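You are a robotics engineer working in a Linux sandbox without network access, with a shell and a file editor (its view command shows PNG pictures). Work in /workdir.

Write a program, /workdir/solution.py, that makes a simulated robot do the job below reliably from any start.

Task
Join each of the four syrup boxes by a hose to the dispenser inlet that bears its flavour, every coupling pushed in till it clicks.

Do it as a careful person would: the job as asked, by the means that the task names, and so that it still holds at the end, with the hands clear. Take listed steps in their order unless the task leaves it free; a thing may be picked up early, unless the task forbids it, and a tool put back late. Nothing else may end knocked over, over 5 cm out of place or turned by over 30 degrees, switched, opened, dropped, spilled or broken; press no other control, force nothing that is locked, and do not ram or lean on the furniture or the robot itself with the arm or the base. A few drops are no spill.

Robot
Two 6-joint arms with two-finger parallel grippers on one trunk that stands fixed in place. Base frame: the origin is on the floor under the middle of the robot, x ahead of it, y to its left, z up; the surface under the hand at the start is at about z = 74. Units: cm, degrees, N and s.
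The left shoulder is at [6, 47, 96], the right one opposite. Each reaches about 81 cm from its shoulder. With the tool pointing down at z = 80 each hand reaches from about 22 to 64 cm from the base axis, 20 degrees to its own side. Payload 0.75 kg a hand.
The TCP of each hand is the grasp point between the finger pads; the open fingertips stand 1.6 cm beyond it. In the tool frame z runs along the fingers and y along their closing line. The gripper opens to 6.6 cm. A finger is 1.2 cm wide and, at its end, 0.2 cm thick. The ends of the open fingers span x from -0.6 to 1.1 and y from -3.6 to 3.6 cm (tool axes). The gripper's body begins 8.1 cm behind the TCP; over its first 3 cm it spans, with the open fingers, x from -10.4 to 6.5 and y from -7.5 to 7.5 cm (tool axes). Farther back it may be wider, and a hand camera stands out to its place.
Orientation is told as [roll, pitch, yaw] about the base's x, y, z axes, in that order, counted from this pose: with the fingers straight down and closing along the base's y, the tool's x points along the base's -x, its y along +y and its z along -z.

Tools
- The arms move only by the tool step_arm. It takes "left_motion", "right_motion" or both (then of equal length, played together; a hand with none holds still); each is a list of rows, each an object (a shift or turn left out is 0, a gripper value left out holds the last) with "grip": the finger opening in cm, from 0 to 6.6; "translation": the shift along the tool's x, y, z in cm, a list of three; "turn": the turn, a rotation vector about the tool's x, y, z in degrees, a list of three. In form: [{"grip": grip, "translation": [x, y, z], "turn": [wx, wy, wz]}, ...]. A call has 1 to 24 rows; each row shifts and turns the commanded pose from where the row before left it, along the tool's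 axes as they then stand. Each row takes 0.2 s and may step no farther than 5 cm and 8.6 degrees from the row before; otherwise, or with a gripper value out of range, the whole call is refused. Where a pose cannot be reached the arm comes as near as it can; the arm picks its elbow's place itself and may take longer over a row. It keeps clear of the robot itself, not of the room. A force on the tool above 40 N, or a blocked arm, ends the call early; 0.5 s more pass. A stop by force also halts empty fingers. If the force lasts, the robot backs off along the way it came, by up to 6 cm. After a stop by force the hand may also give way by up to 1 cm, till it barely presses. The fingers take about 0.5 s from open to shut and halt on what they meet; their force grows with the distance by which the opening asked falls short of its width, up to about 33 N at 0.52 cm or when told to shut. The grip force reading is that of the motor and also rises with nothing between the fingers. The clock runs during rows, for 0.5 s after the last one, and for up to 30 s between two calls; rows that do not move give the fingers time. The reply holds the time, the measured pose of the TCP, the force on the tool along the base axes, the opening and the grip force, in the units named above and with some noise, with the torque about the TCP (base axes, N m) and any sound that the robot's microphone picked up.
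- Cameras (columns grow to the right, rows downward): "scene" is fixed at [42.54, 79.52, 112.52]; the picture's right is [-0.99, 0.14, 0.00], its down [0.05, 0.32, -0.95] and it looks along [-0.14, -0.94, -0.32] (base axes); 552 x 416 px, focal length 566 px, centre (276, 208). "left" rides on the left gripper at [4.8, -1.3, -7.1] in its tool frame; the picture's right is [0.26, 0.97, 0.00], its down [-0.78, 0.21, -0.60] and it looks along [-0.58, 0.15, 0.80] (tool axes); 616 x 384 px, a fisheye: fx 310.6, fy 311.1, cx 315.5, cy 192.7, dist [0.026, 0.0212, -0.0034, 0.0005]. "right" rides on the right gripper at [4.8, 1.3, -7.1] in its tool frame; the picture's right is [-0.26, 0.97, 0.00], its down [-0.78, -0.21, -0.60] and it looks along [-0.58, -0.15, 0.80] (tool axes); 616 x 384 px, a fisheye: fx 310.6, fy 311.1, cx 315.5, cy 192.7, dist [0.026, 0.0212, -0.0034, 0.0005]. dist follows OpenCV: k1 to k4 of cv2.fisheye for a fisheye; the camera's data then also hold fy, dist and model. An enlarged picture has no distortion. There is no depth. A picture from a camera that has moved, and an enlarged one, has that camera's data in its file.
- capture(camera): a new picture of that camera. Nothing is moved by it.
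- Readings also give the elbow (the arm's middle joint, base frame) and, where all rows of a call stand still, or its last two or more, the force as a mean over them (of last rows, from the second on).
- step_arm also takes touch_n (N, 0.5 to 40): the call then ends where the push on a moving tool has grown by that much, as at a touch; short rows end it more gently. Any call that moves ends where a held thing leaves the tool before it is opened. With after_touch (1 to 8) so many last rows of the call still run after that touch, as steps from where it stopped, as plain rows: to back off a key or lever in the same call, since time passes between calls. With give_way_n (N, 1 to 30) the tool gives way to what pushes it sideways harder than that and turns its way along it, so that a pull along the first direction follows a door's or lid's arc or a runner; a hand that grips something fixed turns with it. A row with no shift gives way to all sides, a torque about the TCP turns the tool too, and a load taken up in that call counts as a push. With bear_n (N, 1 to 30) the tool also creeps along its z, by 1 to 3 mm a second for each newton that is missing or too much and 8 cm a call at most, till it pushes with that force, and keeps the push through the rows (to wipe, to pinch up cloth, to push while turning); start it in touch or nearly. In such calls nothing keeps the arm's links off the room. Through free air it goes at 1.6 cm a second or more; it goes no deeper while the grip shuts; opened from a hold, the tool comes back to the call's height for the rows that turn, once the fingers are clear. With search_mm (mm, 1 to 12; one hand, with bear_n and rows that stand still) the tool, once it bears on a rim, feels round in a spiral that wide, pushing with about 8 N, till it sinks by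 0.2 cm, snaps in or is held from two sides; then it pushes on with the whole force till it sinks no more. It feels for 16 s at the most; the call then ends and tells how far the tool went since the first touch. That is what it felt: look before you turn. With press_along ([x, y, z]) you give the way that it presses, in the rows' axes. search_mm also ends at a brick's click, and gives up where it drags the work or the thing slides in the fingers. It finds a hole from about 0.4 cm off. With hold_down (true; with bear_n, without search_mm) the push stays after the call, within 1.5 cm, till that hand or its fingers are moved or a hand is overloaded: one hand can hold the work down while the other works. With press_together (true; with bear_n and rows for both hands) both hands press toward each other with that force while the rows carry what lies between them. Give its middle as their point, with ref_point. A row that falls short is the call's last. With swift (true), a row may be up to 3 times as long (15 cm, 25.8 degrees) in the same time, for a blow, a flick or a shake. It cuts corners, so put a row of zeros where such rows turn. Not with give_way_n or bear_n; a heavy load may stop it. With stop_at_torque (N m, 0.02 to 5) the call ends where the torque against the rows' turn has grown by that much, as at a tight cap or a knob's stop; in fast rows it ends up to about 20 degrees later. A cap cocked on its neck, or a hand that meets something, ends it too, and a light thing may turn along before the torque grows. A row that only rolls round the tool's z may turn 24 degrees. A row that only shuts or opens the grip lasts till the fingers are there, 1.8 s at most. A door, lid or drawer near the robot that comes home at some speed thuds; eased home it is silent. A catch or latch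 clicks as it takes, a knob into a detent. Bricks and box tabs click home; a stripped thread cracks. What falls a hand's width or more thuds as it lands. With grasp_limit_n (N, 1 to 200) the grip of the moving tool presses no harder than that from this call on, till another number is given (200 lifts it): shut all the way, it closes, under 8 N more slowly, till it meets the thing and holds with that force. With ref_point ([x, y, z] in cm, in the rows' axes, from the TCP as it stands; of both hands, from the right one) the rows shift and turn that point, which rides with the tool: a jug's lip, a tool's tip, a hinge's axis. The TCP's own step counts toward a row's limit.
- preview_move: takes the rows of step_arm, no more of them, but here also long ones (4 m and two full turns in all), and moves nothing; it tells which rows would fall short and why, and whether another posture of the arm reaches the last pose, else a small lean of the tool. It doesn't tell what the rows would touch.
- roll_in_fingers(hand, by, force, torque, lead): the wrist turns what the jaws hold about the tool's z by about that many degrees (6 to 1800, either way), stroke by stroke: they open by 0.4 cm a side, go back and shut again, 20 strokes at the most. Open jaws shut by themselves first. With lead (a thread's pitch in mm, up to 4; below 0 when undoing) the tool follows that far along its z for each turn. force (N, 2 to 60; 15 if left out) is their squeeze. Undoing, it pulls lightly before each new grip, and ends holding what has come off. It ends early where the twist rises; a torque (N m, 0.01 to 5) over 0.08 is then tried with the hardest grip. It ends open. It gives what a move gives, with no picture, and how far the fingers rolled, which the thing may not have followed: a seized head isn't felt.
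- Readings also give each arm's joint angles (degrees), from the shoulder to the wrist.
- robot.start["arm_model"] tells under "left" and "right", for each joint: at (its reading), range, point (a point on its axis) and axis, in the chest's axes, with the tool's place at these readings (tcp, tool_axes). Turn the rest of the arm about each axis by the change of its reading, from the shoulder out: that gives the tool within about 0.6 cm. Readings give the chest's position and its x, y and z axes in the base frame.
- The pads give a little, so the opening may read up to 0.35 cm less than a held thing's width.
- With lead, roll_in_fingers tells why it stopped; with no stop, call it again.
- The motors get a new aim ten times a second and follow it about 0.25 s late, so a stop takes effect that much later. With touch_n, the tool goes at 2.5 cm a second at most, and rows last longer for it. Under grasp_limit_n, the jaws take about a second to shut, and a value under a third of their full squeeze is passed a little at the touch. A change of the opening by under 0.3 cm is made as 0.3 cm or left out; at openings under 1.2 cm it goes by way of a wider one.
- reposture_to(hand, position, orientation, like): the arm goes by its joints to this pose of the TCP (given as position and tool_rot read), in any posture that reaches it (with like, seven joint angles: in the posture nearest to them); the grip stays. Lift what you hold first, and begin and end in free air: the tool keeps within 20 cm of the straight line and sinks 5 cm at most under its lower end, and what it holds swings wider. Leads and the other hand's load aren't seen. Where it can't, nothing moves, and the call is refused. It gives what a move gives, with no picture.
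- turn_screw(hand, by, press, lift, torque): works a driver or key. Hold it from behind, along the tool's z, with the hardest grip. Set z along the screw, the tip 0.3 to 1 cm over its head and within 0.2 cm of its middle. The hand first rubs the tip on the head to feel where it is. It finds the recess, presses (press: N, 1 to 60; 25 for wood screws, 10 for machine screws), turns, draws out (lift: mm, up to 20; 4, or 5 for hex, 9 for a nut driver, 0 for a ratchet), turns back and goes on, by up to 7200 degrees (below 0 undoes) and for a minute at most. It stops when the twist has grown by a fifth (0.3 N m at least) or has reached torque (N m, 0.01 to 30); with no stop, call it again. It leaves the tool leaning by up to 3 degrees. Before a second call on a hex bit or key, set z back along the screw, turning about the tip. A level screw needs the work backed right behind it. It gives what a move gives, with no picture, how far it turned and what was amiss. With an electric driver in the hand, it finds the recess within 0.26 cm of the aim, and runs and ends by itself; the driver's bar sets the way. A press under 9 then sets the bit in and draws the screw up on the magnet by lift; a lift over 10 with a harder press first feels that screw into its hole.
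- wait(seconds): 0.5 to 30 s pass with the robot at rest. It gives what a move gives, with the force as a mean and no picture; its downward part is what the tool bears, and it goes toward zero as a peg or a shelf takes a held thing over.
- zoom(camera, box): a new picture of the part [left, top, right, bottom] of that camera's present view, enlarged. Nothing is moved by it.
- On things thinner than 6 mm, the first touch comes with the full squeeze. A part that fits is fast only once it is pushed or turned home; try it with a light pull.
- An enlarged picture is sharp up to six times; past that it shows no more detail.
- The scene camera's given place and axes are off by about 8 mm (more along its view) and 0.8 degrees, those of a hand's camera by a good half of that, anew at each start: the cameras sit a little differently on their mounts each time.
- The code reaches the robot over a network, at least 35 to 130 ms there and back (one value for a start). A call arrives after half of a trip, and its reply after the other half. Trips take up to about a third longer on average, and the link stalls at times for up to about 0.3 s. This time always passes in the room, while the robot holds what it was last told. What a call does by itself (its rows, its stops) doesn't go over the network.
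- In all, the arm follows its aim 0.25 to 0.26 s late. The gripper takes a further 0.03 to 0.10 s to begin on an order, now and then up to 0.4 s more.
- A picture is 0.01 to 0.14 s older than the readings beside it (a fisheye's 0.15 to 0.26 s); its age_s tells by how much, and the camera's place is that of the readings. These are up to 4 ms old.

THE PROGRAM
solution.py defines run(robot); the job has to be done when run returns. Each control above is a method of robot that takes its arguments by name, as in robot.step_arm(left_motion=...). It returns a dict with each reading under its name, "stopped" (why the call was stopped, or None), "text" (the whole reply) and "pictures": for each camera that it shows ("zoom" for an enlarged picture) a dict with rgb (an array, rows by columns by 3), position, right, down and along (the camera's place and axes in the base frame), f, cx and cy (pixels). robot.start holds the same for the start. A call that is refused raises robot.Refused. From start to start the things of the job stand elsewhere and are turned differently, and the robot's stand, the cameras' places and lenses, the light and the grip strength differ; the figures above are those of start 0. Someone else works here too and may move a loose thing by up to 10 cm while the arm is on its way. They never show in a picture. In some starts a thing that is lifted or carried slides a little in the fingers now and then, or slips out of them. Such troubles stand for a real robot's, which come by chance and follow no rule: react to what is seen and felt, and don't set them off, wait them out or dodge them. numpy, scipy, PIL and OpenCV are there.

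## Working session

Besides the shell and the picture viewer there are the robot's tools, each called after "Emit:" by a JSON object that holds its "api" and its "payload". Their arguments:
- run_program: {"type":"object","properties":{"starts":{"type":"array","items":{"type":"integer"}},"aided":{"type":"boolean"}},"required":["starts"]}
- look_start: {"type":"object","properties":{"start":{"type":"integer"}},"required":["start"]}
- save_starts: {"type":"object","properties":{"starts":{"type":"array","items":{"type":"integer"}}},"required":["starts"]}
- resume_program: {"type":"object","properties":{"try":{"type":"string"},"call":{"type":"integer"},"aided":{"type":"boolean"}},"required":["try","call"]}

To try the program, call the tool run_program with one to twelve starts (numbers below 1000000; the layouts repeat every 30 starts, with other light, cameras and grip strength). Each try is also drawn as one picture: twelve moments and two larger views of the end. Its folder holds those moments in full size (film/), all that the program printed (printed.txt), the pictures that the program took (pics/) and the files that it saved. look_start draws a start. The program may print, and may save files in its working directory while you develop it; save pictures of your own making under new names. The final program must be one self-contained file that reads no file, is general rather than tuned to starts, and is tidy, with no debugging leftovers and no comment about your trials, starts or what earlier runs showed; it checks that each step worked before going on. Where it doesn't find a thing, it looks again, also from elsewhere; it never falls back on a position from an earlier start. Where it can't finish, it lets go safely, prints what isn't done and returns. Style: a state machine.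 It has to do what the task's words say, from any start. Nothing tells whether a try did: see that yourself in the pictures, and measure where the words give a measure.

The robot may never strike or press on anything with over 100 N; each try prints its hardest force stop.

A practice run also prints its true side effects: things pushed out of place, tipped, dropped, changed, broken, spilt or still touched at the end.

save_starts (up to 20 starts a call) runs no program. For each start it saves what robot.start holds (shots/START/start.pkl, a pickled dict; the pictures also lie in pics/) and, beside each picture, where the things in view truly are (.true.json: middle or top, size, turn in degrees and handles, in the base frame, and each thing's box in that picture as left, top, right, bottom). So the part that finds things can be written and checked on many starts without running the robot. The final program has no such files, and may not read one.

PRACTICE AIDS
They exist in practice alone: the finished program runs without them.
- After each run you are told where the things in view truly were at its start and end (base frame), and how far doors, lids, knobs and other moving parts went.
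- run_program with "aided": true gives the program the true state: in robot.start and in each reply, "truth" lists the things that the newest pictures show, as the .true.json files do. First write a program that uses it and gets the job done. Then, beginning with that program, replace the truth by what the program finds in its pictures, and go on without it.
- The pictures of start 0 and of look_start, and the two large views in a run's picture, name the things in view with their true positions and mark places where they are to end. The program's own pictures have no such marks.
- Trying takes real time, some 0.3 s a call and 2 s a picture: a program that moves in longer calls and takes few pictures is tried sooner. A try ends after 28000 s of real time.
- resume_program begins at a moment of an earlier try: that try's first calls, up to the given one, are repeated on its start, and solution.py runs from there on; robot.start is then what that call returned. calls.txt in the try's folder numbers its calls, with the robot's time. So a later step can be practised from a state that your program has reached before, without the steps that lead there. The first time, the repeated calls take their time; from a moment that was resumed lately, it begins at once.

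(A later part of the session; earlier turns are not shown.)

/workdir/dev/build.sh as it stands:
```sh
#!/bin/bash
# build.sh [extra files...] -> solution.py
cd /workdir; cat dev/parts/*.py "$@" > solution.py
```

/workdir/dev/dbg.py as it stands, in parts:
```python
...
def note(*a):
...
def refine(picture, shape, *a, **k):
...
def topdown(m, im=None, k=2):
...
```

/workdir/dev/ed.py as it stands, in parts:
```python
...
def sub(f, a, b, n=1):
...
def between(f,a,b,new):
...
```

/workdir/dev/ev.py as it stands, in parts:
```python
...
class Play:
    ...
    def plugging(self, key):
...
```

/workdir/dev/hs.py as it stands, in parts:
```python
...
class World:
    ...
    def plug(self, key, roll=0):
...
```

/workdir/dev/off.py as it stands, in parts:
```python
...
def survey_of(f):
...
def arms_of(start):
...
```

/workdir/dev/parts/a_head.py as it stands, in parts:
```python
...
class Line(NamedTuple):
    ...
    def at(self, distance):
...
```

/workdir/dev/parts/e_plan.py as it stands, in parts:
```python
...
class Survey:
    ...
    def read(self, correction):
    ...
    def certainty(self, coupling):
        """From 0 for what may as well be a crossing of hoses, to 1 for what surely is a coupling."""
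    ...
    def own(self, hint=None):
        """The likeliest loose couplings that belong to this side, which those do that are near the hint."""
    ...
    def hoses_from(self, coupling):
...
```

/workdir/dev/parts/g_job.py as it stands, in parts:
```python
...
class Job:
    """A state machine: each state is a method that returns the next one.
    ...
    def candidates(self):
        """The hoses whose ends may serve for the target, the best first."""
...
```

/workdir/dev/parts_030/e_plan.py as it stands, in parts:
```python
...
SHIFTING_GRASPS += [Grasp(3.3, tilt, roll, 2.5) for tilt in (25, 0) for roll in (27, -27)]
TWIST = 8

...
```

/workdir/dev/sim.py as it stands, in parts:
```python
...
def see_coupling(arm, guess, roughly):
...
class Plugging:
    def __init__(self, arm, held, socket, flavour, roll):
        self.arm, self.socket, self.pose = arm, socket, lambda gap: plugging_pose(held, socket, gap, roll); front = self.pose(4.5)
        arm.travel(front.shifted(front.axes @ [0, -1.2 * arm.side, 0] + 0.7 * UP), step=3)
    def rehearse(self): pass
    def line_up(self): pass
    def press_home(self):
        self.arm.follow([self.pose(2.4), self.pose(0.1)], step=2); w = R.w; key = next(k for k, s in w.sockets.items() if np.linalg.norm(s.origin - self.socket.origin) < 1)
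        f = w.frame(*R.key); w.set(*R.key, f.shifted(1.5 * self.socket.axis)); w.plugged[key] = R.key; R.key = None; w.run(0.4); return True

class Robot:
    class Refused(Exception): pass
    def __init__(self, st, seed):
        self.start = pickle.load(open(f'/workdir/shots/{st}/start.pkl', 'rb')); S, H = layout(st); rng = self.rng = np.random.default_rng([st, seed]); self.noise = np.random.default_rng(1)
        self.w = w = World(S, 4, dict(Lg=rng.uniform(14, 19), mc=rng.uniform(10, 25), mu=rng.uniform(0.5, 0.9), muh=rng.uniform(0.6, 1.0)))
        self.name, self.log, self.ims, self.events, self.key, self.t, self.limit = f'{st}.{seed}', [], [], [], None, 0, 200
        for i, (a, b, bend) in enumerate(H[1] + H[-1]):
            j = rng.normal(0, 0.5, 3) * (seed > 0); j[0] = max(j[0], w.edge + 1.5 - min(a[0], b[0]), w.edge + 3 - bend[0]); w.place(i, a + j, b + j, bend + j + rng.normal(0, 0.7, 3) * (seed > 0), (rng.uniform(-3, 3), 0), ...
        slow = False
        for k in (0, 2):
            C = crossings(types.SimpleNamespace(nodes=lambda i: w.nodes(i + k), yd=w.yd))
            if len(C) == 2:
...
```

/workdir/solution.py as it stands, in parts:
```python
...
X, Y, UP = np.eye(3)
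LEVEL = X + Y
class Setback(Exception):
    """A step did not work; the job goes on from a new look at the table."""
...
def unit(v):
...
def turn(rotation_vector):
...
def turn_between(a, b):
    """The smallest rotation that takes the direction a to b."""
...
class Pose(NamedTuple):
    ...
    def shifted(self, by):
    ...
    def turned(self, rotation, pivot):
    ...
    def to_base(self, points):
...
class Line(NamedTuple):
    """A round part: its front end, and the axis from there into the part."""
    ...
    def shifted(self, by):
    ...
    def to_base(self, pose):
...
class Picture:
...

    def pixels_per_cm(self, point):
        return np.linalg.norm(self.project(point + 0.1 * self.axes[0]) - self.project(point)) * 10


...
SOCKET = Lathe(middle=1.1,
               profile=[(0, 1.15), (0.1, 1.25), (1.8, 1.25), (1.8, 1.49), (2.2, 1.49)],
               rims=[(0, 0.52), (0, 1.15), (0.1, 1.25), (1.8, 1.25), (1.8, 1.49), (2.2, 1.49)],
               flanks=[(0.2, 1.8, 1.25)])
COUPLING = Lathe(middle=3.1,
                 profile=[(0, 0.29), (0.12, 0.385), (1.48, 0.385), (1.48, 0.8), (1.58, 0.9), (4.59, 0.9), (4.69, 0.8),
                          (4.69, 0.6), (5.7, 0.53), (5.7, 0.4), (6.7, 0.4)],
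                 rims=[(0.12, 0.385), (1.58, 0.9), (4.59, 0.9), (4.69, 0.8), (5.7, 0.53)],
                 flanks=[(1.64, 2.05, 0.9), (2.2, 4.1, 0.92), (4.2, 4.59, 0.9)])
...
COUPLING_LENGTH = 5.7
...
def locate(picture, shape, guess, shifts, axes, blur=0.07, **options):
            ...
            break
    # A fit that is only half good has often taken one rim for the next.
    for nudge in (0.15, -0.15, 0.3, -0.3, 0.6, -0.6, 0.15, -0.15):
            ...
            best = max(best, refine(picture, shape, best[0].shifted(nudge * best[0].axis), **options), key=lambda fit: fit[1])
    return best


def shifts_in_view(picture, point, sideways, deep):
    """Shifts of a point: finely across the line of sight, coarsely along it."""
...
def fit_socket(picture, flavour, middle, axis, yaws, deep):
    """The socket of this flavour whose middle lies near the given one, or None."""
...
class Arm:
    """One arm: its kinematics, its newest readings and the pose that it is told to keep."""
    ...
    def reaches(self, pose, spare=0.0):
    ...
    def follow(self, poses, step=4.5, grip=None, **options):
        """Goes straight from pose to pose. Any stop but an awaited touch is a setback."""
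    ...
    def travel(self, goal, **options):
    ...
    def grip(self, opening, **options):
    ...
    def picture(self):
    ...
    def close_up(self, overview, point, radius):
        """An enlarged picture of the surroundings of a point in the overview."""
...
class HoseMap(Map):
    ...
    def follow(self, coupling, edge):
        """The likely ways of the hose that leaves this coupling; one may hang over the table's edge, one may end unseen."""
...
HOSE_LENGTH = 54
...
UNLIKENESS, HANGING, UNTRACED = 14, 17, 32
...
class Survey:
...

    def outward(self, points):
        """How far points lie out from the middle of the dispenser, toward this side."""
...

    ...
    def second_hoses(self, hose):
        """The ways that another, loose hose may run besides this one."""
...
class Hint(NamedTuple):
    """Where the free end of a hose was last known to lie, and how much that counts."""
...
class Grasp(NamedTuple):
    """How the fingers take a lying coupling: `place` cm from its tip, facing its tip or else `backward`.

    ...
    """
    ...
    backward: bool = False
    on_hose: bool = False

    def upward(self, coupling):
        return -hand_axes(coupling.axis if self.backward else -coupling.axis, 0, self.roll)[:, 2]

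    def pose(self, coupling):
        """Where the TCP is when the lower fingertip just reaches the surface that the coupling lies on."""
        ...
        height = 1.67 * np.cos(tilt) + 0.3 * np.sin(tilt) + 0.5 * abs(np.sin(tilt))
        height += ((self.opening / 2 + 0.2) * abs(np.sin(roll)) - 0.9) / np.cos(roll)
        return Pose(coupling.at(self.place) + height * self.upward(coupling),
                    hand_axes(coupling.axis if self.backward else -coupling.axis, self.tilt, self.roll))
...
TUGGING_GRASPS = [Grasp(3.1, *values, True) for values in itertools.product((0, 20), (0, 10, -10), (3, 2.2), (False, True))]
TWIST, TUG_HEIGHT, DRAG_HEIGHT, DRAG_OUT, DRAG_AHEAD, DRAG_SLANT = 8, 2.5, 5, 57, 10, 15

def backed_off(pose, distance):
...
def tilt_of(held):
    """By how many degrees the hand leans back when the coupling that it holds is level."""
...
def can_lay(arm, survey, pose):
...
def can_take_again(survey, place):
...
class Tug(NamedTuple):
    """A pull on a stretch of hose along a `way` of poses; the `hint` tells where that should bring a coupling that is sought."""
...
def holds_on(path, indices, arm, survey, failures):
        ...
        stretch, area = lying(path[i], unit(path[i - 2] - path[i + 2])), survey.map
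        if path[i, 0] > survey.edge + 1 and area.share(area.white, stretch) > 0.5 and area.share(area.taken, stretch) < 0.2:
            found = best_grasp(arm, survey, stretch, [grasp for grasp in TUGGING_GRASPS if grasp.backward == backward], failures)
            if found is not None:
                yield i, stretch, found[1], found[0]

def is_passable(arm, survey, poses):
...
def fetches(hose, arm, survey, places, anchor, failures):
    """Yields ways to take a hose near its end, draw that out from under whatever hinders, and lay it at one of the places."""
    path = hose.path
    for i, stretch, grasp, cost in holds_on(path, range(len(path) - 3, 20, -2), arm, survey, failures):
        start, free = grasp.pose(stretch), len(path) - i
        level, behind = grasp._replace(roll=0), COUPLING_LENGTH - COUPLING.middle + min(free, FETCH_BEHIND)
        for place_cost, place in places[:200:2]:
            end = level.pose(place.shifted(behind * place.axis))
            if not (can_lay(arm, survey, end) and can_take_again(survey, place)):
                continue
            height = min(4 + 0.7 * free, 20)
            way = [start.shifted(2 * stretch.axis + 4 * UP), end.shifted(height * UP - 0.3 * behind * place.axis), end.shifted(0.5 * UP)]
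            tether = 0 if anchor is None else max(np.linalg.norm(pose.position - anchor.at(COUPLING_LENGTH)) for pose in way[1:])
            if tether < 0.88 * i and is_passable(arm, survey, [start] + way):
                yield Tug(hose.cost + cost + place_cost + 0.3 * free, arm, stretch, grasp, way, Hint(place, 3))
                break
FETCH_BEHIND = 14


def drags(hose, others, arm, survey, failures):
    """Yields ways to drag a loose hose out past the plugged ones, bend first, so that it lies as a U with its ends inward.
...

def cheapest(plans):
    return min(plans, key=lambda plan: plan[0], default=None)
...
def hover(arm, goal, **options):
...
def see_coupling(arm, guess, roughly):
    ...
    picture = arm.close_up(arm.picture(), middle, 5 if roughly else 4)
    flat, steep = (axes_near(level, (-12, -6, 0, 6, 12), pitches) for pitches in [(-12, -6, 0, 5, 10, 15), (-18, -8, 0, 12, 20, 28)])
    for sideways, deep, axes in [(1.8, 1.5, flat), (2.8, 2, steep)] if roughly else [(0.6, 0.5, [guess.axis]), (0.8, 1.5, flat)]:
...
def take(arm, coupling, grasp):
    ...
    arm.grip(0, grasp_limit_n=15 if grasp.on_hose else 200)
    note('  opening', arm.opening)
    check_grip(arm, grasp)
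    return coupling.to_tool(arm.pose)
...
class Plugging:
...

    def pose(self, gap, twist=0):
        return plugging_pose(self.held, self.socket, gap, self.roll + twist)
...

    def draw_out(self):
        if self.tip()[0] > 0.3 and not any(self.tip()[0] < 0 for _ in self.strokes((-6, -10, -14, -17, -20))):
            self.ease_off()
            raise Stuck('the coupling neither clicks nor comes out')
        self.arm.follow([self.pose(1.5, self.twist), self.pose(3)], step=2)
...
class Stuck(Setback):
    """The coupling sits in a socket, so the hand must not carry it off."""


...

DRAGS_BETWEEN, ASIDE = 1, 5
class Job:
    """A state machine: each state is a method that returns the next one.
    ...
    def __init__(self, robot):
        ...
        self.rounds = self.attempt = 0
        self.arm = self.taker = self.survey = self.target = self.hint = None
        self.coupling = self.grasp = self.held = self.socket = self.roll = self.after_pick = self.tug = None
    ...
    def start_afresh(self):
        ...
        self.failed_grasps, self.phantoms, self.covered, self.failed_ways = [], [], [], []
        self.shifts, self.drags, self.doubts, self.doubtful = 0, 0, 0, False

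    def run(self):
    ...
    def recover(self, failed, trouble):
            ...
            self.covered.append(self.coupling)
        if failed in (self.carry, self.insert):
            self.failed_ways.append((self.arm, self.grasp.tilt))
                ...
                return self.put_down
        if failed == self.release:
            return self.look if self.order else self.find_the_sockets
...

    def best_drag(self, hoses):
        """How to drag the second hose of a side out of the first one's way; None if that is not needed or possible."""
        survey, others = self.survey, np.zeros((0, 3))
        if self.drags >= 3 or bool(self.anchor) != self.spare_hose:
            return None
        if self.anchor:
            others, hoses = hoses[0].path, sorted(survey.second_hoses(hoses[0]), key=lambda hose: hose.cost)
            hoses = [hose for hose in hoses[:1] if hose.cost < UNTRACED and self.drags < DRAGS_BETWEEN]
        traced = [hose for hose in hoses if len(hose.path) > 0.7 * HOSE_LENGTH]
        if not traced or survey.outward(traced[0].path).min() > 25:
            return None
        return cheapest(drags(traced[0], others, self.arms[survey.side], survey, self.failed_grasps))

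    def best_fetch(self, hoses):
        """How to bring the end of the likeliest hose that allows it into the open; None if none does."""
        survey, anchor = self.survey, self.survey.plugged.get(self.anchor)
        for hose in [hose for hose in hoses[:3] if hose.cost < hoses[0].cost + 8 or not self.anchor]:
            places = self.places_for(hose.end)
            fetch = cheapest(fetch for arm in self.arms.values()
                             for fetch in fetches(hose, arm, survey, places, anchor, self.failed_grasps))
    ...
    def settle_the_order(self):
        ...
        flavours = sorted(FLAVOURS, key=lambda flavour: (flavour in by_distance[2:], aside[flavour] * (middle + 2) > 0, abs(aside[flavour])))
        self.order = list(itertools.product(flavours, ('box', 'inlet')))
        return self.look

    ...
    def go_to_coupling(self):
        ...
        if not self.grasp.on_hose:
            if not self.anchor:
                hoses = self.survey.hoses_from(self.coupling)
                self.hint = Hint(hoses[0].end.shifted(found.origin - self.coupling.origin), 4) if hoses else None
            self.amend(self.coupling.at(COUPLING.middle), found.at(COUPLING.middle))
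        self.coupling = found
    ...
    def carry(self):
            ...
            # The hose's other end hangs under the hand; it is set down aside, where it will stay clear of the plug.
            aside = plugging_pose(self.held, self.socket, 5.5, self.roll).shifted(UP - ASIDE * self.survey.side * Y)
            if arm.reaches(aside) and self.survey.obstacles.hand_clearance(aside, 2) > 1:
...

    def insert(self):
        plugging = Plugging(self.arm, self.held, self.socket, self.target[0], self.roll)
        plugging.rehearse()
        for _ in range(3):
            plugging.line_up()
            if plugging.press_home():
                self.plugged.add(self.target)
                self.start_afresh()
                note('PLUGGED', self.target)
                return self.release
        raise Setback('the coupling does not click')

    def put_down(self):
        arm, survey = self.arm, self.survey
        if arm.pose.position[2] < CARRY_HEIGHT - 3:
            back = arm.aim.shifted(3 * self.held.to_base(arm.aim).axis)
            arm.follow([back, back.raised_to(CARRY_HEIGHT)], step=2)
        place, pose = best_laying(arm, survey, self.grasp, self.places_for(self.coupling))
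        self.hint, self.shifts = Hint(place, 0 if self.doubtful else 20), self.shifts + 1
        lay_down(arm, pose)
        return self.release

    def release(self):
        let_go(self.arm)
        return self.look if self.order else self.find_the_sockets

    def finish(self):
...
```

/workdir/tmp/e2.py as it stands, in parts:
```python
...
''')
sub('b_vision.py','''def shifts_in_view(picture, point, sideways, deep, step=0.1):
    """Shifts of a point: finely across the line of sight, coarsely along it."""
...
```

```bash
cd /workdir; for a in "043_start12 129 136" "043_start3 84 90" "043_start6 66 86"; do set -- $a; grep -E "plan|lying|held|guess|roll|fit|spot|SETB|target" runs/$1/log.txt | awk -F'#' -v a=$2 -v b=$3 '$NF>=a && $NF<=b' | cut -c1-150; echo; done; python3 dev/maps.py 5 330 043s6:d73,d75,d84,d86 043s12:d136
```

```text
  target ('peach', 'inlet') {('right', 25): np.float64(0.4), ('right', 35): np.float64(0.0)} #129
  plan 5.57 right L([ 36.55 -10.07  74.9 ] [ 0.13 -0.99  0.  ]) Grasp(place=2.9, tilt=35, roll=0, opening=3.4, backward=False, on_hose=False) carry  #
  lying [-1.02  0.35 -0.05] [ 0.25 -0.97 -0.  ] 0.75 #132
  lying [0.2  0.08 0.05] [ 0.21 -0.98 -0.  ] 0.76 #133
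  fit L([57.03 -7.69 78.63] [1.   0.05 0.02]) 0.67 #134
  spot [ 3.27 -1.21  0.  ] L([57.03 -7.69 78.63] [1.   0.05 0.02]) #134
  held L([-0.56  0.08  2.16] [ 0.82 -0.02 -0.58]) 0.74 #136
  guess [ 1.42 -0.87  0.43] #136
  roll (np.float64(0.3741041271516531), np.float64(7.5)) place 1.71 tilt 35.36 #136
SETBACK carry the coupling cannot be plugged in as it lies in the fingers #136

  target ('mint', 'inlet') {('left', 25): np.float64(2.5), ('left', 35): np.float64(1.7), ('right', 35): np.float64(2.1)} #84
  plan 23.54 right L([37.75 -7.02 74.9 ] [-0.5  -0.87  0.  ]) Grasp(place=3.3, tilt=35, roll=18, opening=3.4, backward=False, on_hose=False) carry  #8
  lying [-1.36 -1.35 -0.86] [-0.51 -0.86  0.03] 0.85 #87
  lying [-0.05  0.06 -0.03] [-0.51 -0.86  0.03] 0.89 #88
  fit L([56.04  3.78 78.97] [ 1.   -0.    0.03]) 0.81 #89
  spot [2.88 4.1  0.  ] L([56.04  3.78 78.97] [ 1.   -0.    0.03]) #89
  held L([-2.24 -0.02  2.89] [ 0.86  0.   -0.5 ]) 0.87 #90
  guess [1.63 3.19 0.77] #90
  roll None place 3.38 tilt 30.18 #90
SETBACK carry the coupling cannot be plugged in as it lies in the fingers #90

  target ('mint', 'inlet') {('left', 25): np.float64(0.1), ('left', 35): np.float64(0.0), ('right', 25): np.float64(1.8), ('right', 35): np.float64(1.
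  plan 5.53 right L([ 48.9  -10.78  74.9 ] [-0.97 -0.26  0.  ]) Grasp(place=3.3, tilt=35, roll=0, opening=3.4, backward=False, on_hose=False) carry  #
  lying [0.38 0.8  0.19] [-0.97 -0.26 -0.02] 0.92 #69
  lying [0.09 0.11 0.09] [-0.97 -0.26 -0.03] 0.88 #70
  fit L([52.62  1.63 78.45] [1.   0.06 0.06]) 0.42 #71
  spot [ 2.22 -1.11  0.  ] None #71
  fit L([51.6   1.76 77.28] [1.   0.07 0.03]) 0.81 #72
  spot [ 0.52 -0.7   0.  ] L([51.6   1.76 77.28] [1.   0.07 0.03]) #72
  held L([-2.21 -0.02  2.72] [ 0.82 -0.   -0.57]) 0.81 #74
  guess [ 1.19 -0.14 -0.92] #74
  roll (np.float64(0.9487897188161556), np.float64(15.0)) place 3.37 tilt 34.64 #74
  fit L([52.39  2.74 78.38] [ 1.   -0.04 -0.05]) 0.54 #75
SETBACK insert the socket is lost from sight #75
  target ('mint', 'inlet') {('left', 25): np.float64(1.0), ('left', 35): np.float64(0.5), ('right', 25): np.float64(1.5), ('right', 35): np.float64(2.
  plan 1.27 right L([40.19  7.36 74.9 ] [-0.61 -0.79  0.  ]) Grasp(place=3.3, tilt=25, roll=0, opening=3.4, backward=False, on_hose=False) carry  #76
  lying [-0.17  0.58 -0.91] [-0.52 -0.84  0.15] 0.88 #79
  lying [0.03 0.06 0.13] [-0.52 -0.84  0.15] 0.86 #80
  fit L([52.37  1.68 77.8 ] [1.   0.07 0.02]) 0.49 #81
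  spot [ 0.35 -0.58  0.  ] None #81
  fit L([61.43  1.26 79.95] [0.96 0.21 0.16]) 0.24 #82
  spot [12.25 -0.44  0.  ] None #82
  fit L([50.69  1.91 76.78] [1.   0.08 0.02]) 0.83 #83
  spot [-1.53 -1.    0.  ] L([50.69  1.91 76.78] [1.   0.08 0.02]) #83
  held L([-2.8   0.    2.39] [ 0.91 -0.   -0.42]) 0.85 #85
  guess [-0.51  0.02 -1.42] #85
  roll (np.float64(1.4161493788919335), np.float64(17.5)) place 3.55 tilt 24.87 #85
  fit L([51.76  2.89 78.02] [1.   0.08 0.03]) 0.91 #86
SETBACK insert the socket is lost from sight #86
```

View /workdir/tmp/v.png

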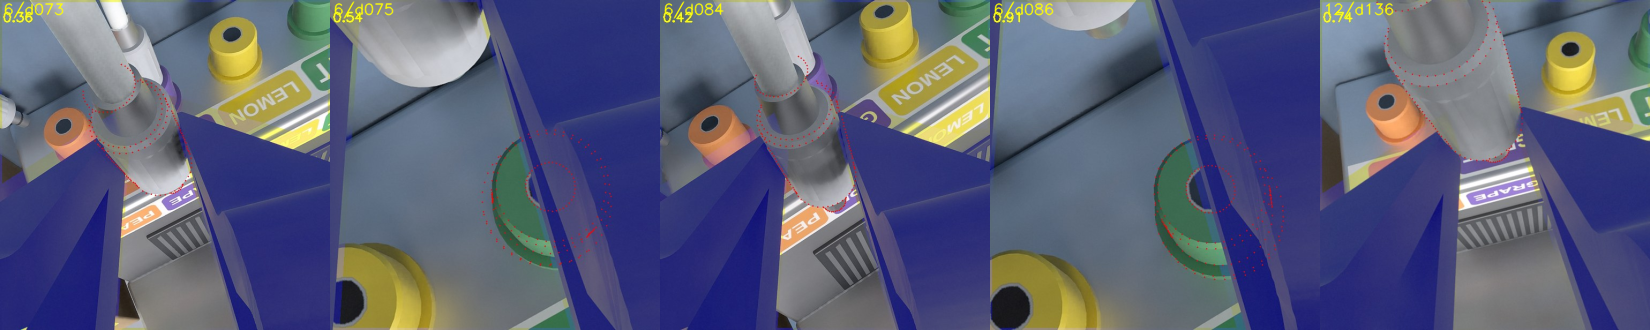

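```bash
cd /workdir; export OMP_NUM_THREADS=1 OPENBLAS_NUM_THREADS=1; cat > tmp/u4.py <<'E'
exec(open('/workdir/dev/off.py').read())
s=survey_of('runs/044_start2/s003.pkl'); print(s.edge)
im,px=topdown(s.map,k=3); w,_=topdown(s.map,s.map.white,k=3)
for c in s.own():
    H=s.hoses_from(c); print(c.at(3.1)[:2],s.certainty(c),[(round(h.cost,1),len(h.path),h.end.at(3.1)[:2]) for h in H[:3]])
    if H and s.certainty(c)>.3: cv2.polylines(im,[px(H[0].path)],False,(255,0,0),1)
cv2.imwrite('tmp/v.png',np.hstack([im[380:720,200:900],w[380:720,200:900]])[...,::-1])
E
rm -f tmp/v.png; python3 tmp/u4.py
```

```text
22.9006460780218
[44.1   8.96] 1.0 [(np.float64(-4.2), 55, array([40.  ,  8.66])), (np.float64(14.7), 56, array([43.67,  8.96])), (np.float64(18.3), 56, array([44.08,  9.05]))]
[39.9   8.76] 1.0 [(np.float64(-4.8), 55, array([44.04,  9.18])), (np.float64(14.9), 56, array([40.15,  9.13]))]
[24.3  10.36] 0.8252790371576946 [(np.float64(15.9), 50, array([27.2 , 10.24])), (np.float64(17.0), 18, array([-19.31,  30.15])), (np.float64(17.8), 49, array([24.33, 10.6 ]))]
[27.1  10.16] 0.6485147078831992 [(np.float64(14.8), 49, array([24.39, 10.54])), (np.float64(15.7), 50, array([27.25, 10.07])), (np.float64(16.3), 17, array([-19.76,  28.41]))]
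[24.9  15.96] 0.0 [(np.float64(25.9), 5, array([-30.68,   9.6 ])), (np.float64(78.5), 52, array([ 23.42, -30.15])), (np.float64(79.9), 57, array([ 23.41, -35.87]))]
[23.7  20.16] 0.0 [(np.float64(20.4), 15, array([-20.6 ,  37.13])), (np.float64(68.6), 50, array([17.72, 73.72])), (np.float64(68.8), 51, array([ 1.43, 60.34]))]
[22.7  53.16] 0.0 [(np.float64(17.4), 1, array([-36.87,  53.59])), (np.float64(56.3), 52, array([-34.06,  56.47])), (np.float64(57.1), 52, array([-33.86,  57.66]))]
[22.9  30.96] 0.0 [(np.float64(27.0), 3, array([-32.74,  25.43])), (np.float64(48.3), 56, array([39.88, 28.74])), (np.float64(52.2), 61, array([38.97, 33.73]))]
[45.9  33.96] 0.0 [(np.float64(16.6), 51, array([39.38, 35.15]))]
```

View /workdir/tmp/v.png

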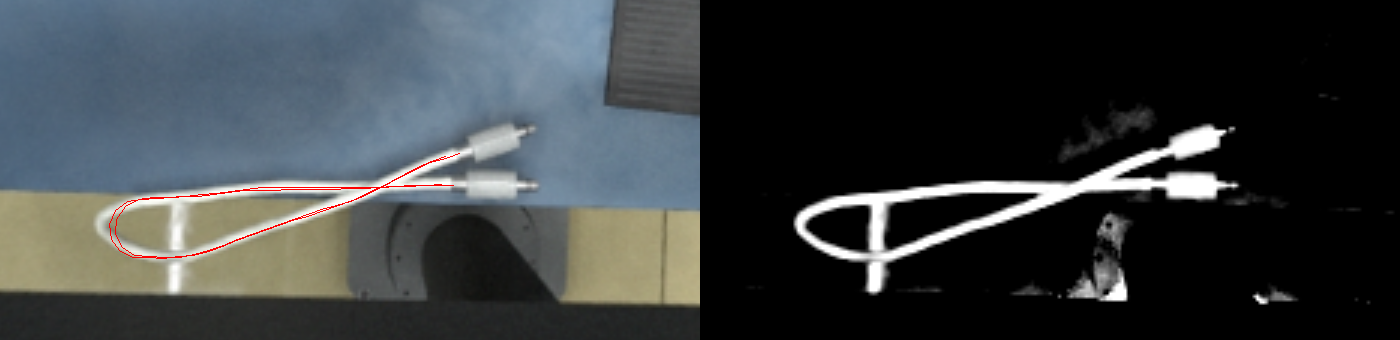

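```bash
cd /workdir; python3 dev/maps.py 6 260 043s16:0,1,#99,3,4,#143 043s20:#48,#71,#142 043s14:#47,#68,#136 043s9:0,1,#95 043s6:#43,#66,#151 044s1:#56,#79,#84 044s10:#56,#77,#82
```

```text
(no output)
```

View /workdir/tmp/v.png

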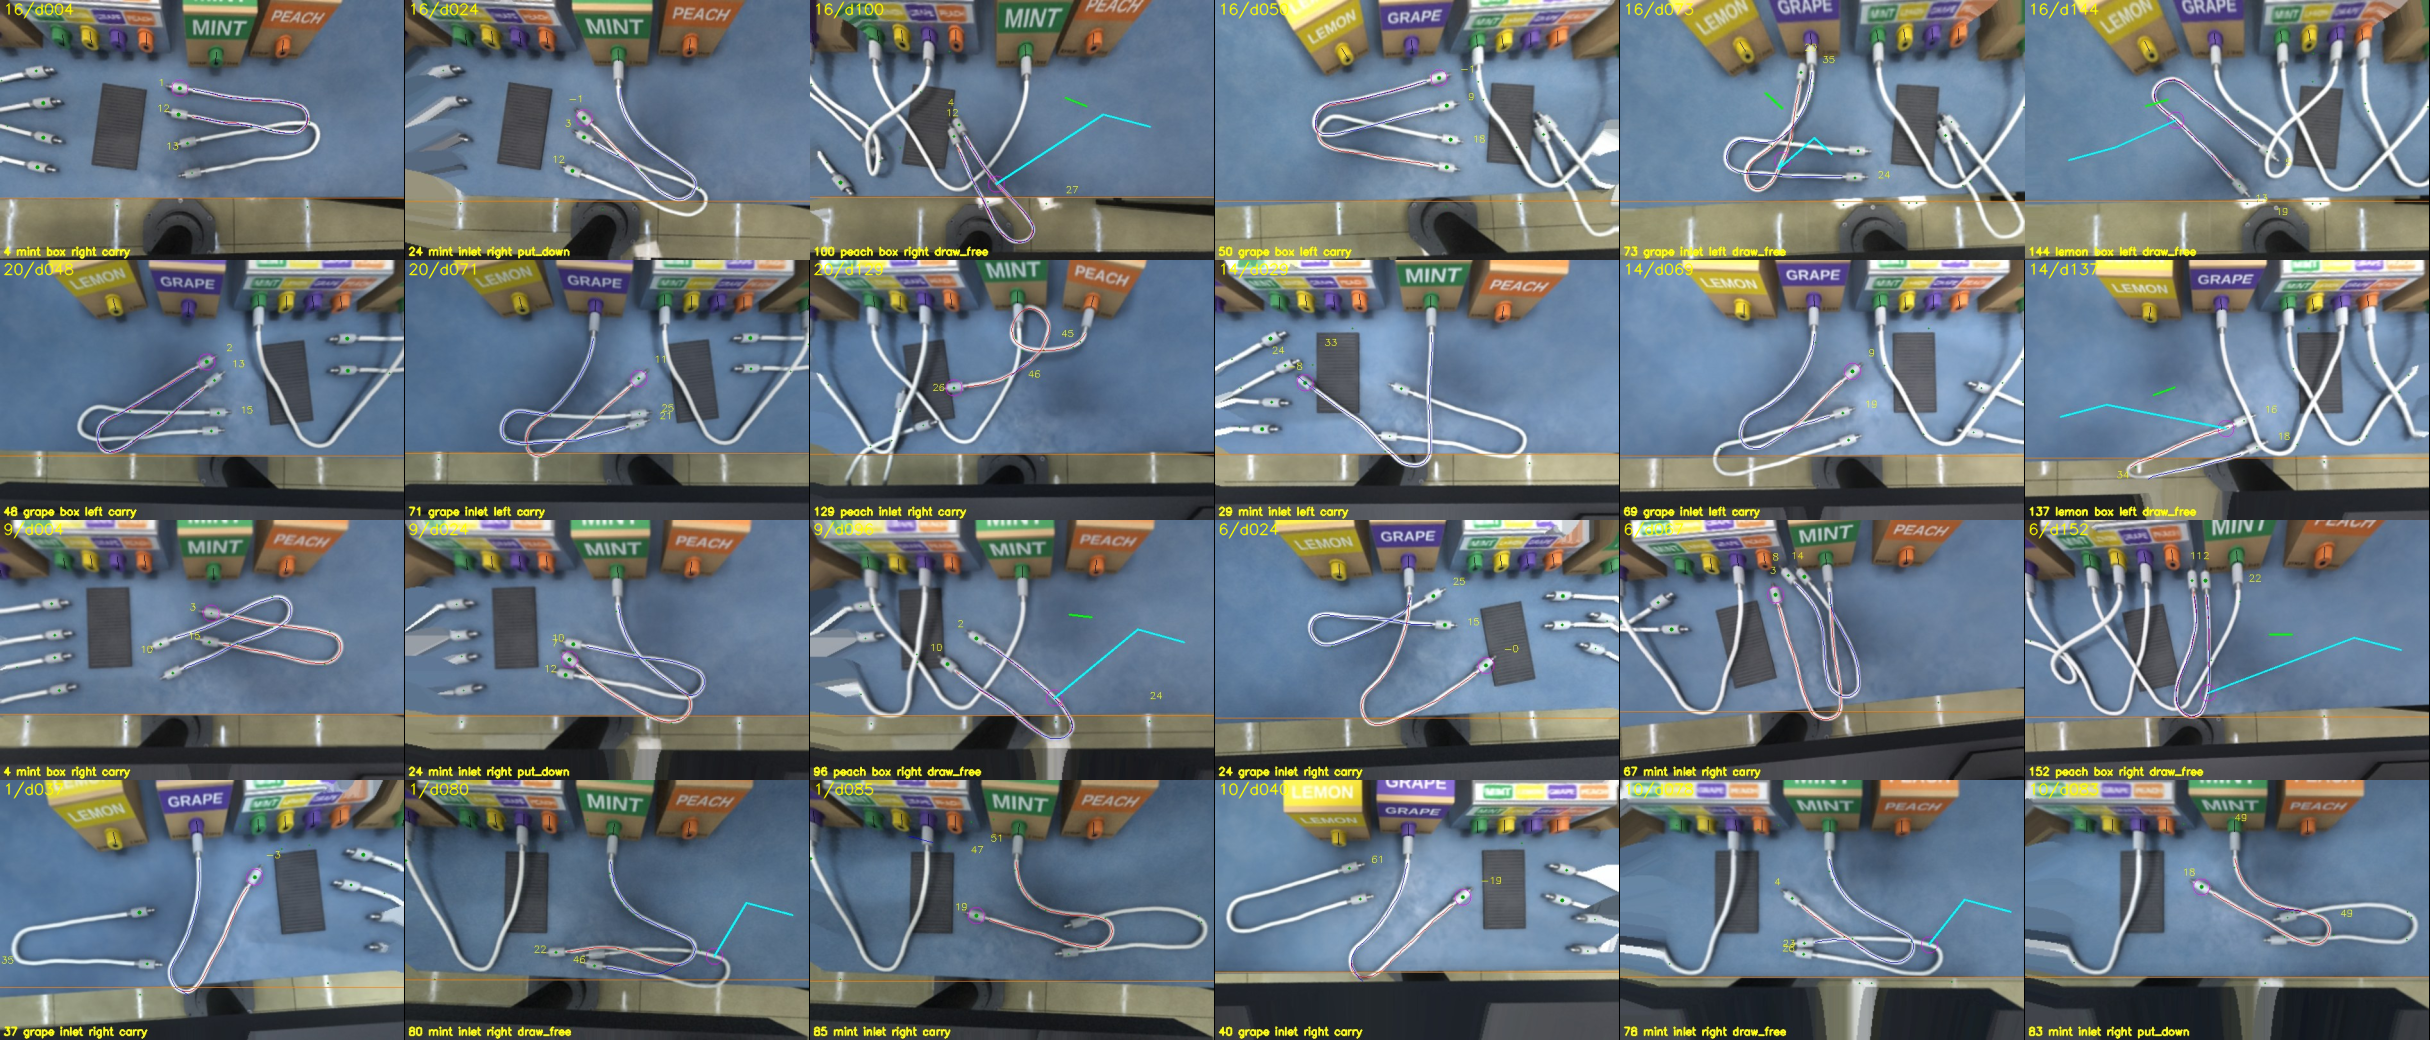

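```bash
cd /workdir; cp -r dev/parts dev/parts_044; cat dev/ed.py; cat > tmp/e8.py <<'E'
exec(open('/workdir/dev/ed.py').read())
# vision
sub('b_vision','''    def pixels_per_cm(self, point):''','''    def heighten_colours(self):
        """Lets edges between grey and coloured things count for more than those of mere shading."""
        self.log += 1.5 * (self.log - self.log.mean(2, keepdims=True))

    def pixels_per_cm(self, point):''')
between('b_vision','''    # A fit that is only half good''','''    return best


def shifts_in_view''','''    # A fit that is only half good has often taken one rim for the next, or a groove for the flank.
    sight = unit(best[0].at(shape.middle) - picture.eye)
    for along, deeper in [(0.15, 0), (-0.15, 0), (0, -0.7), (0, 0.7), (0.3, 0), (-0.3, 0), (0, -1.4), (0, 1.4),
                          (0.6, 0), (-0.6, 0), (0.15, -0.7), (-0.15, -0.7), (0.15, 0), (-0.15, 0)]:
        if 0.35 < best[1] < 0.75:
            axis = guess.axis if deeper else best[0].axis
            start = Line(best[0].at(shape.middle) + (along - shape.middle) * axis + deeper * sight, axis)
            best = max(best, refine(picture, shape, start, **options), key=lambda fit: fit[1])
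''')
sub('f_hand','''    flat, steep = (axes_near''','''    picture.heighten_colours()
    flat, steep = (axes_near''')
# deeper grip
sub('f_hand','''    note('  opening', arm.opening)
''','''    if 1.3 < arm.opening < 1.6 and not grasp.on_hose:
        # Only the ends of the fingers hold the coupling, above its widest part.
        arm.grip(2.3)
        arm.follow([arm.aim.shifted(-0.6 * upward)])
        arm.grip(0)
    note('  opening', arm.opening)
''')
# second look at the socket
between('f_hand','''        front = self.pose(4.5)''','''    def pose(self, gap, twist=0):''','''        self.lags, self.twist, self.inside = {}, 0, False
        front, middle = self.pose(4.5), socket.at(SOCKET.middle)
        # A finger may hide the socket.
        for aside in (1.2, 2.4, 0):
            arm.travel(front.shifted(front.axes @ [0, -aside * arm.side, 0] + 0.7 * UP), step=3)
            self.overview = arm.picture()
            self.socket = fit_socket(arm.close_up(self.overview, middle, 3.5), flavour, middle, socket.axis, range(-10, 11, 5), 1.5)
            if self.socket is not None:
                return
        raise Setback('the socket is lost from sight')

''')
between('f_hand','''    def press_home(self):''','''    def draw_out(self):''','''    def press_home(self):
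        """Returns whether the coupling has clicked home; if not, it is out of the socket again."""
        clicks = self.arm.clicks
        self.inside = self.inside or self.enter()
        if self.inside and self.arm.clicks == clicks:
            for _ in self.strokes((12, 14, 16, 18, 20, 22, 24)):
                if self.arm.clicks > clicks or self.tip()[1] > 0.7:
                    break
        if self.arm.clicks > clicks:
            self.ease_off()
            return True
        self.draw_out()
        return False

''')
between('f_hand','''            raise Stuck('the coupling neither''','''    """The coupling sits in a socket, so the hand must not carry it off."""''','''            self.inside = True
            raise Setback('the coupling neither clicks nor comes out')
        self.inside = False
        self.arm.follow([self.pose(1.5, self.twist), self.pose(3)], step=2)
        self.twist = 0

    def take_again(self):
        """Lets go of the coupling, which sticks half way in the socket, and grips it anew."""
        arm, grasp = self.arm, Grasp(tilt=np.clip(tilt_of(self.held), 25, 35), roll=self.roll, opening=2.7)
        coupling = Line(self.socket.at(0.8), -self.socket.axis)
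        let_go(arm)
        hover(arm, backed_off(grasp.pose(coupling), 5.5), grip=4.2)
        self.inside = False
        coupling = see_coupling(arm, coupling, roughly=True)
        self.held, self.inside, self.twist = take(arm, coupling, grasp._replace(deeper=0.5)), True, 0
        self.socket = self.socket.shifted(self.held.to_base(arm.pose).at(0.8) - self.socket.origin)
        self.measure(settled=True)
''')
sub('f_hand','''    """The coupling sits in a socket, so the hand must not carry it off."""
''','')
sub('e_plan','''    on_hose: bool = False

''','''    on_hose: bool = False
    deeper: float = 0

''')
sub('e_plan','''- 0.9) / np.cos(roll)
''','''- 0.9) / np.cos(roll) - self.deeper
''')
# fetch
between('e_plan','''    path = hose.path
    for i, stretch, grasp, cost in holds_on(path, range(len(path) - 3, 20, -2)''','''def drags(''','''    path = hose.path
    for i, stretch, grasp, cost in holds_on(path, range(len(path) - 3, 20, -2), arm, survey, failures):
        start, free = grasp.pose(stretch), len(path) - i
        behind, height = COUPLING_LENGTH - COUPLING.middle + min(free, 14), min(4 + 0.7 * free, 20)
        drawn_back = [pose for pose in (start.shifted(back * stretch.axis + 4 * UP) for back in (6, 2)) if arm.reaches(pose, spare=1)]
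        slack = [(place_cost, place) for place_cost, place in places[::2] if anchor is None or 0.88 * i > np.linalg.norm(
            place.at(COUPLING.middle + behind) + height * UP - anchor.at(COUPLING_LENGTH))]
        for place_cost, place in slack[:100]:
            end = grasp._replace(roll=0).pose(place.shifted(behind * place.axis))
            way = drawn_back[:1] + [end.shifted(height * UP - 0.3 * behind * place.axis), end.shifted(0.5 * UP)]
            if can_lay(arm, survey, end) and can_take_again(survey, place) and is_passable(arm, survey, [start] + way):
                yield Tug(hose.cost + cost + place_cost + 0.4 * free, arm, stretch, grasp, way, Hint(place, 3))
                break


''')
sub('e_plan','''TWIST, TUG_HEIGHT, DRAG_HEIGHT, DRAG_OUT, DRAG_AHEAD, DRAG_SLANT = 8, 2.5, 5, 57, 10, 15''','''TWIST = 8''')
sub('e_plan','path[i, 0] > survey.edge + 1 and','path[i, 0] > survey.edge and')
sub('e_plan','yield i, stretch, found[1], found[0]','yield i, stretch, found[1], found[0] + 2 * max(0, survey.edge + 2 - path[i, 0])')
between('e_plan','def drags(','def cheapest(','''def drags(hose, others, arm, survey, failures, forward):
    """Yields ways to drag a loose hose outward, bend first, so that it lies as a U with its ends inward.

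    It is brought `forward`, or else only clear of the table's edge. The fingers take a leg of the U, since they would
    flatten the bend, and keep away from the `others`, which are points.
    """
    path, inward = hose.path * LEVEL, -survey.side * Y
    apex = np.linalg.norm(path - (path[0] + path[-1]) / 2, axis=1).argmax()
    legs = inward @ turn(np.radians(-15 * forward) * survey.side * UP)
    rotation = turn_between(unit(path.mean(0) - path[apex]), legs)
    goal = np.array([max(survey.edge + 6, Arm.TRUNK_FRONT + 8) + 4 * forward, survey.dispenser[1], 0]) - 57 * inward
    for i, stretch, grasp, cost in holds_on(path, range(3, len(path) - 3, 2), arm, survey, failures):
        for ahead in range(0, 12, 3):
            start = grasp.pose(stretch)
            end = start.turned(rotation, path[apex]).shifted(goal + ahead * X - path[apex])
            way = [start.shifted(2.5 * UP), end.shifted(8 * legs + 5 * UP), end.shifted(-2 * legs + 5 * UP), end.shifted(0.5 * UP)]
            if can_lay(arm, survey, end) and is_passable(arm, survey, [start] + way):
                cost += 0.4 * abs(abs(i - apex) - 8) + 0.5 * ahead + 0.5 * max(0, 22 - survey.outward(path[i]))
                cost += 2 * max(0, 4 - np.linalg.norm(others * LEVEL - path[i], axis=1).min(initial=4))
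                yield Tug(cost, arm, stretch, grasp, way)
                break


''')
sub('e_plan','''    def outward(self, points):''','''    def overhangs(self, hose):
        """Whether so much of a loose hose lies beyond the table's edge that a touch may send it down."""
        return self.certainty(hose.end) > 0.3 and (hose.path[:, 0] < self.edge - 0.5).sum() > 8

    def is_parked(self, hose):
        """Whether a loose hose lies outside the plugged ones, and far enough ahead to stay on the table when carried."""
        return self.outward(hose.path).min() > 25 and hose.path[:, 0].mean() > self.edge + 8

    def outward(self, points):''')
# job
sub('g_job','DRAGS_BETWEEN, ASIDE = 1, 5\n','')
sub('g_job','UP - ASIDE * self','UP - 5 * self')
between('g_job','''    def best_drag(self, hoses):''','''    def best_fetch(''','''    def best_drag(self, hoses):
        """How to drag the second hose of a side to safety or out of the first one's way; None if that is not called for."""
        survey, first = self.survey, hoses[0]
        traced = [hose for hose in hoses if len(hose.path) > 0.7 * HOSE_LENGTH]
        if not self.spare_hose:
            wanted = [hose for hose in traced[:1] if not self.anchor and not survey.is_parked(hose)]
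        elif not self.anchor:
            wanted = [hose for hose in traced if survey.overhangs(hose)]
        else:
            # The drag takes the plugged hose's bend along. Unless that lies outward already, its end would slip under its plug.
            second = sorted(survey.second_hoses(first), key=lambda hose: hose.cost)[:1]
            wanted = [hose for hose in second if hose.cost < UNTRACED and len(hose.path) > 0.7 * HOSE_LENGTH and (
                survey.overhangs(hose) or survey.side * first.end.axis[1] > 0.55 and survey.outward(hose.path).min() < 20)]
        if not wanted or self.drags >= (2 if self.spare_hose else 3):
            return None
        others, forward = first.path if self.spare_hose else np.zeros((0, 3)), bool(self.anchor) or not self.spare_hose
        return cheapest(drags(wanted[0], others, self.arms[survey.side], survey, self.failed_grasps, forward))

''')
sub('g_job','''        self.order = list(itertools.product(flavours, ('box', 'inlet')))
''','''        self.order = [(flavour, kind) for kind in ('box', 'inlet') for flavour in flavours[:2]]
        self.order += itertools.product(flavours[2:], ('box', 'inlet'))
''')
sub('g_job','''            if not self.anchor:
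                hoses = self.survey.hoses_from(self.coupling)
                self.hint = Hint(hoses[0].end.shifted(found.origin - self.coupling.origin), 4) if hoses else None
''','')
sub('g_job','self.survey = self.target = self.hint = None','self.survey = self.target = None')
sub('g_job','''        self.shifts, self.drags, self.doubts, self.doubtful = 0, 0, 0, False
''','''        self.shifts = self.drags = self.doubts = self.regrips = 0
        self.doubtful, self.hint, self.plugging = False, None, None
''')
between('g_job','''        if failed in (self.carry, self.insert):''','''        if failed == self.release:''','''        if failed in (self.carry, self.insert, self.press, self.regrip):
            self.failed_ways.append((self.arm, self.grasp.tilt))
            if self.plugging and self.plugging.inside:
                return self.regrip if self.regrips < 3 else self.release
            if 0.3 < self.arm.opening < 2.1:
                return self.put_down
''')
between('g_job','''    def insert(self):''','''    def put_down(self):''','''    def insert(self):
        self.plugging = Plugging(self.arm, self.held, self.socket, self.target[0], self.roll)
        self.plugging.rehearse()
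        return self.press

    def press(self):
        for _ in range(3):
            if not self.plugging.inside:
                self.plugging.line_up()
            if self.plugging.press_home():
                self.plugged.add(self.target)
                self.start_afresh()
                note('PLUGGED', self.target)
                return self.release
        raise Setback('the coupling does not click')

    def regrip(self):
        self.regrips += 1
        self.plugging.take_again()
        return self.press

''')
sub('g_job','''    def release(self):
        let_go(self.arm)
''','''    def release(self):
        self.plugging = None
        let_go(self.arm)
''')
E
python3 tmp/e8.py && dev/build.sh dev/dbg.py && python3 -m pyflakes solution.py 2>&1 | head; grep -n "Stuck\|FETCH_B\|TUG_H\|DRAG_" dev/parts/*.py dev/sim.py; sed -n 80,140p dev/sim.py
```

```text
def _p(f):
    f += '' if f.endswith('.py') else '.py'
    return f if f.startswith('/') else '/workdir/dev/'+('parts/' if f[1]=='_' else '')+f
def sub(f, a, b, n=1):
    p=_p(f); s=open(p).read()
    assert a in s, (f,a[:60]); open(p,'w').write(s.replace(a,b,n))
def between(f,a,b,new):
    p=_p(f); s=open(p).read(); i=s.index(a); j=s.index(b,i) if b else len(s); open(p,'w').write(s[:i]+new+s[j:])
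python3.13: No module named pyflakes
    def rehearse(self): pass
    def line_up(self): pass
    def press_home(self):
        self.arm.follow([self.pose(2.4), self.pose(0.1)], step=2); w = R.w; key = next(k for k, s in w.sockets.items() if np.linalg.norm(s.origin - self.socket.origin) < 1)
        f = w.frame(*R.key); w.set(*R.key, f.shifted(1.5 * self.socket.axis)); w.plugged[key] = R.key; R.key = None; w.run(0.4); return True

class Robot:
    class Refused(Exception): pass
    def __init__(self, st, seed):
        self.start = pickle.load(open(f'/workdir/shots/{st}/start.pkl', 'rb')); S, H = layout(st); rng = self.rng = np.random.default_rng([st, seed]); self.noise = np.random.default_rng(1)
        self.w = w = World(S, 4, dict(Lg=rng.uniform(14, 19), mc=rng.uniform(10, 25), mu=rng.uniform(0.5, 0.9), muh=rng.uniform(0.6, 1.0)))
        self.name, self.log, self.ims, self.events, self.key, self.t, self.limit = f'{st}.{seed}', [], [], [], None, 0, 200
        for i, (a, b, bend) in enumerate(H[1] + H[-1]):
            j = rng.normal(0, 0.5, 3) * (seed > 0); j[0] = max(j[0], w.edge + 1.5 - min(a[0], b[0]), w.edge + 3 - bend[0]); w.place(i, a + j, b + j, bend + j + rng.normal(0, 0.7, 3) * (seed > 0), (rng.uniform(-3, 3), 0), lift=0.2)
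        slow = False
        for k in (0, 2):
            C = crossings(types.SimpleNamespace(nodes=lambda i: w.nodes(i + k), yd=w.yd))
            if len(C) == 2:
                (p1, p2), want = [c[0] for c in C], [(1, 1), (1, -1), (-1, 1), (-1, -1)][(seed + k) % 4]; slow = True
                for i, sg in ((k, 1), (k + 1, -1)):
                    adr = w.m.jnt_qposadr[w.m.body(f'h{i}_0').jntadr[0]]; q = w.d.qpos[adr:adr + 7]; mid = (p1 + p2) / 2; L = np.linalg.norm((p2 - p1)[:2])
                    T = turn(np.cross(unit((p2 - p1) * LEVEL), UP) * sg * (want[1] - want[0]) * 0.45 / max(L, 4))
                    q[:3] = (mid + T @ (q[:3] * 100 - mid) + UP * (sg * (want[0] + want[1]) * 0.25 + 0.5 + 22 * abs(T[2, :2]).max())) / 100
                    q[3:] = quat(T @ Rotation.from_quat(q[[4, 5, 6, 3]]).as_matrix())
                mujoco.mj_forward(w.m, w.d)
        for _ in range(1200 * slow): mujoco.mj_step(w.m, w.d); w.d.qvel *= 0.7
        w.settle()
        self.pose = {n: Arm(self, n).pose for n in ('left', 'right')}; self.opening = dict(left=6.6, right=6.6); self.user = None; self.tension = 0
        self.slippery = OPT['trouble'] and rng.random() < 0.2; self.meddle = rng.integers(0, 9) if OPT['trouble'] and rng.random() < 0.3 else -1
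    def event(self, e): self.events.append(e); note('EVENT', e)
    def reply(self, stopped=None, force=np.zeros(3)):
        r = dict(self.start, stopped=stopped, text=stopped or '', time=self.t)
        for n, p in self.pose.items():
            r[n + '_position'] = p.position; r[n + '_tool_rot'] = Rotation.from_matrix(p.axes @ HAND_DOWN).as_euler('xyz', degrees=True)
            r[n + '_opening'] = self.opening[n]; r[n + '_force'] = force; r[n + '_grasp_force'] = min(self.limit, 33) + 2 * self.tension
        return r
    def reposture_to(self, hand, position, orientation, like): return self.reply()
    def wait(self, seconds): return self.reply()
    def capture(self, camera): return self.reply()
    def parts(self):
        """Points, radii and names of all that is round."""
        w = self.w; P, r, N_ = [], [], []
        for i in range(w.count):
            Q = dense(w.nodes(i), 10); P += list(Q); r += [0.4] * len(Q); N_ += [(i, min(k // 10, N - 1), 1) for k in range(len(Q))]
            for e in (0, 1):
                s = np.arange(0, 5.7, .25); P += list(w.coupling(i, e).at(s[:, None])); r += list(np.where((s > 1.5) & (s < 4.7), .9, .45)); N_ += [(i, e, 0)] * len(s)
        return np.array(P), np.array(r), np.array(N_)
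    def shut(self, n):
        P, r, names = self.parts(); h = self.pose[n]; L = h.to_tool(P); w = self.w
        inside = (abs(L[:, 0] - 0.3) < 0.55 + 0.5 * r) & (abs(L[:, 1]) < self.opening[n] / 2) & (L[:, 2] < 1.67) & (L[:, 2] > -2.5)
        if not inside.any(): self.opening[n] = 0; return
        groups = {}
        for k in np.flatnonzero(inside):
            i, j, hose = names[k]; g = (i, j // 3 if hose else j, hose); g = next((o for o in groups if o[0] == i and abs(L[groups[o][0], 1] - L[k, 1]) < 0.7 and abs(L[groups[o][0], 2] - L[k, 2]) < 1.2), g)
            groups.setdefault(g, []).append(k)
        G = sorted((max(v, key=lambda k: (r[k], -abs(L[k, 0] - 0.3))) for v in groups.values()), key=lambda k: (-r[k], L[k, 2])); k = G[0]
        self.opening[n] = 2 * sum(r[o] for o in G if abs(L[o, 2] - L[k, 2]) < 0.7 * (r[o] + r[k])) - 0.08
        i, j, hose = names[k]; self.user = n; self.lifted = 0
        if len(G) > 1: note('  gripped', len(G))
        if hose: w.grab_hose(i, j, h); self.key = w.key; self.hose = i
        elif (i, j) in w.plugged.values(): self.event('took a plug')
```

```bash
cd /workdir; export OMP_NUM_THREADS=1 OPENBLAS_NUM_THREADS=1; sed -i 's/^    def rehearse(self): pass/    inside = False\n    def rehearse(self): pass/' dev/sim.py; timeout 550 python3 dev/sim.py f 2.1,4.1,5.1,16.1 >/dev/null; python3 dev/sr.py f all; cat > tmp/u5.py <<'E'
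exec(open('/workdir/dev/off.py').read())
s=survey_of('runs/044_start2/s003.pkl'); j=Job.__new__(Job); j.arms=arms_of(2); j.start_afresh(); j.survey=s; j.plugged=set(); j.target=('grape','box'); j.side_of=dict(grape=1,lemon=1,mint=-1,peach=-1)
t=j.best_drag(j.candidates()); print(t.cost,t.stretch.at(3.1),t.grasp,[p.position for p in t.way])
E
python3 tmp/u5.py
```

```text
  ends -0.9@[44.1   8.86] 9.1@[39.9   8.66] 25.3@[24.3  10.26] 31.7@[27.13 10.06]
4.6626498135933 [23.95 27.92 74.9 ] Grasp(place=3.1, tilt=0, roll=-10, opening=3, backward=False, on_hose=True, deeper=0) [array([24.14, 27.94, 78.44]), array([30.63, 37.13, 80.94]), array([30.63, 47.13, 80.94]), array([30.63, 45.13, 76.44])]Traceback (most recent call last):
  File "/workdir/dev/sim.py", line 232, in <module>
    st, seed = a.split('.'); cases += [(name, s, int(seed)) for s in (range(30) if st == 'all' else sorted({c[0] for c in CROSS}) if st == 'x' else map(int, st.split(',')))]
    ^^^^^^^^
ValueError: too many values to unpack (expected 2)
Traceback (most recent call last):
  File "/workdir/dev/sr.py", line 21, in <module>
    R=[json.loads(l) for l in open(f'/workdir/tmp/sim/{name}.txt')]; R.sort(key=lambda r:[int(x) for x in r['name'].split('.')])
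                              ~~~~^^^^^^^^^^^^^^^^^^^^^^^^^^^^^^^^
FileNotFoundError: [Errno 2] No such file or directory: '/workdir/tmp/sim/f.txt'
```

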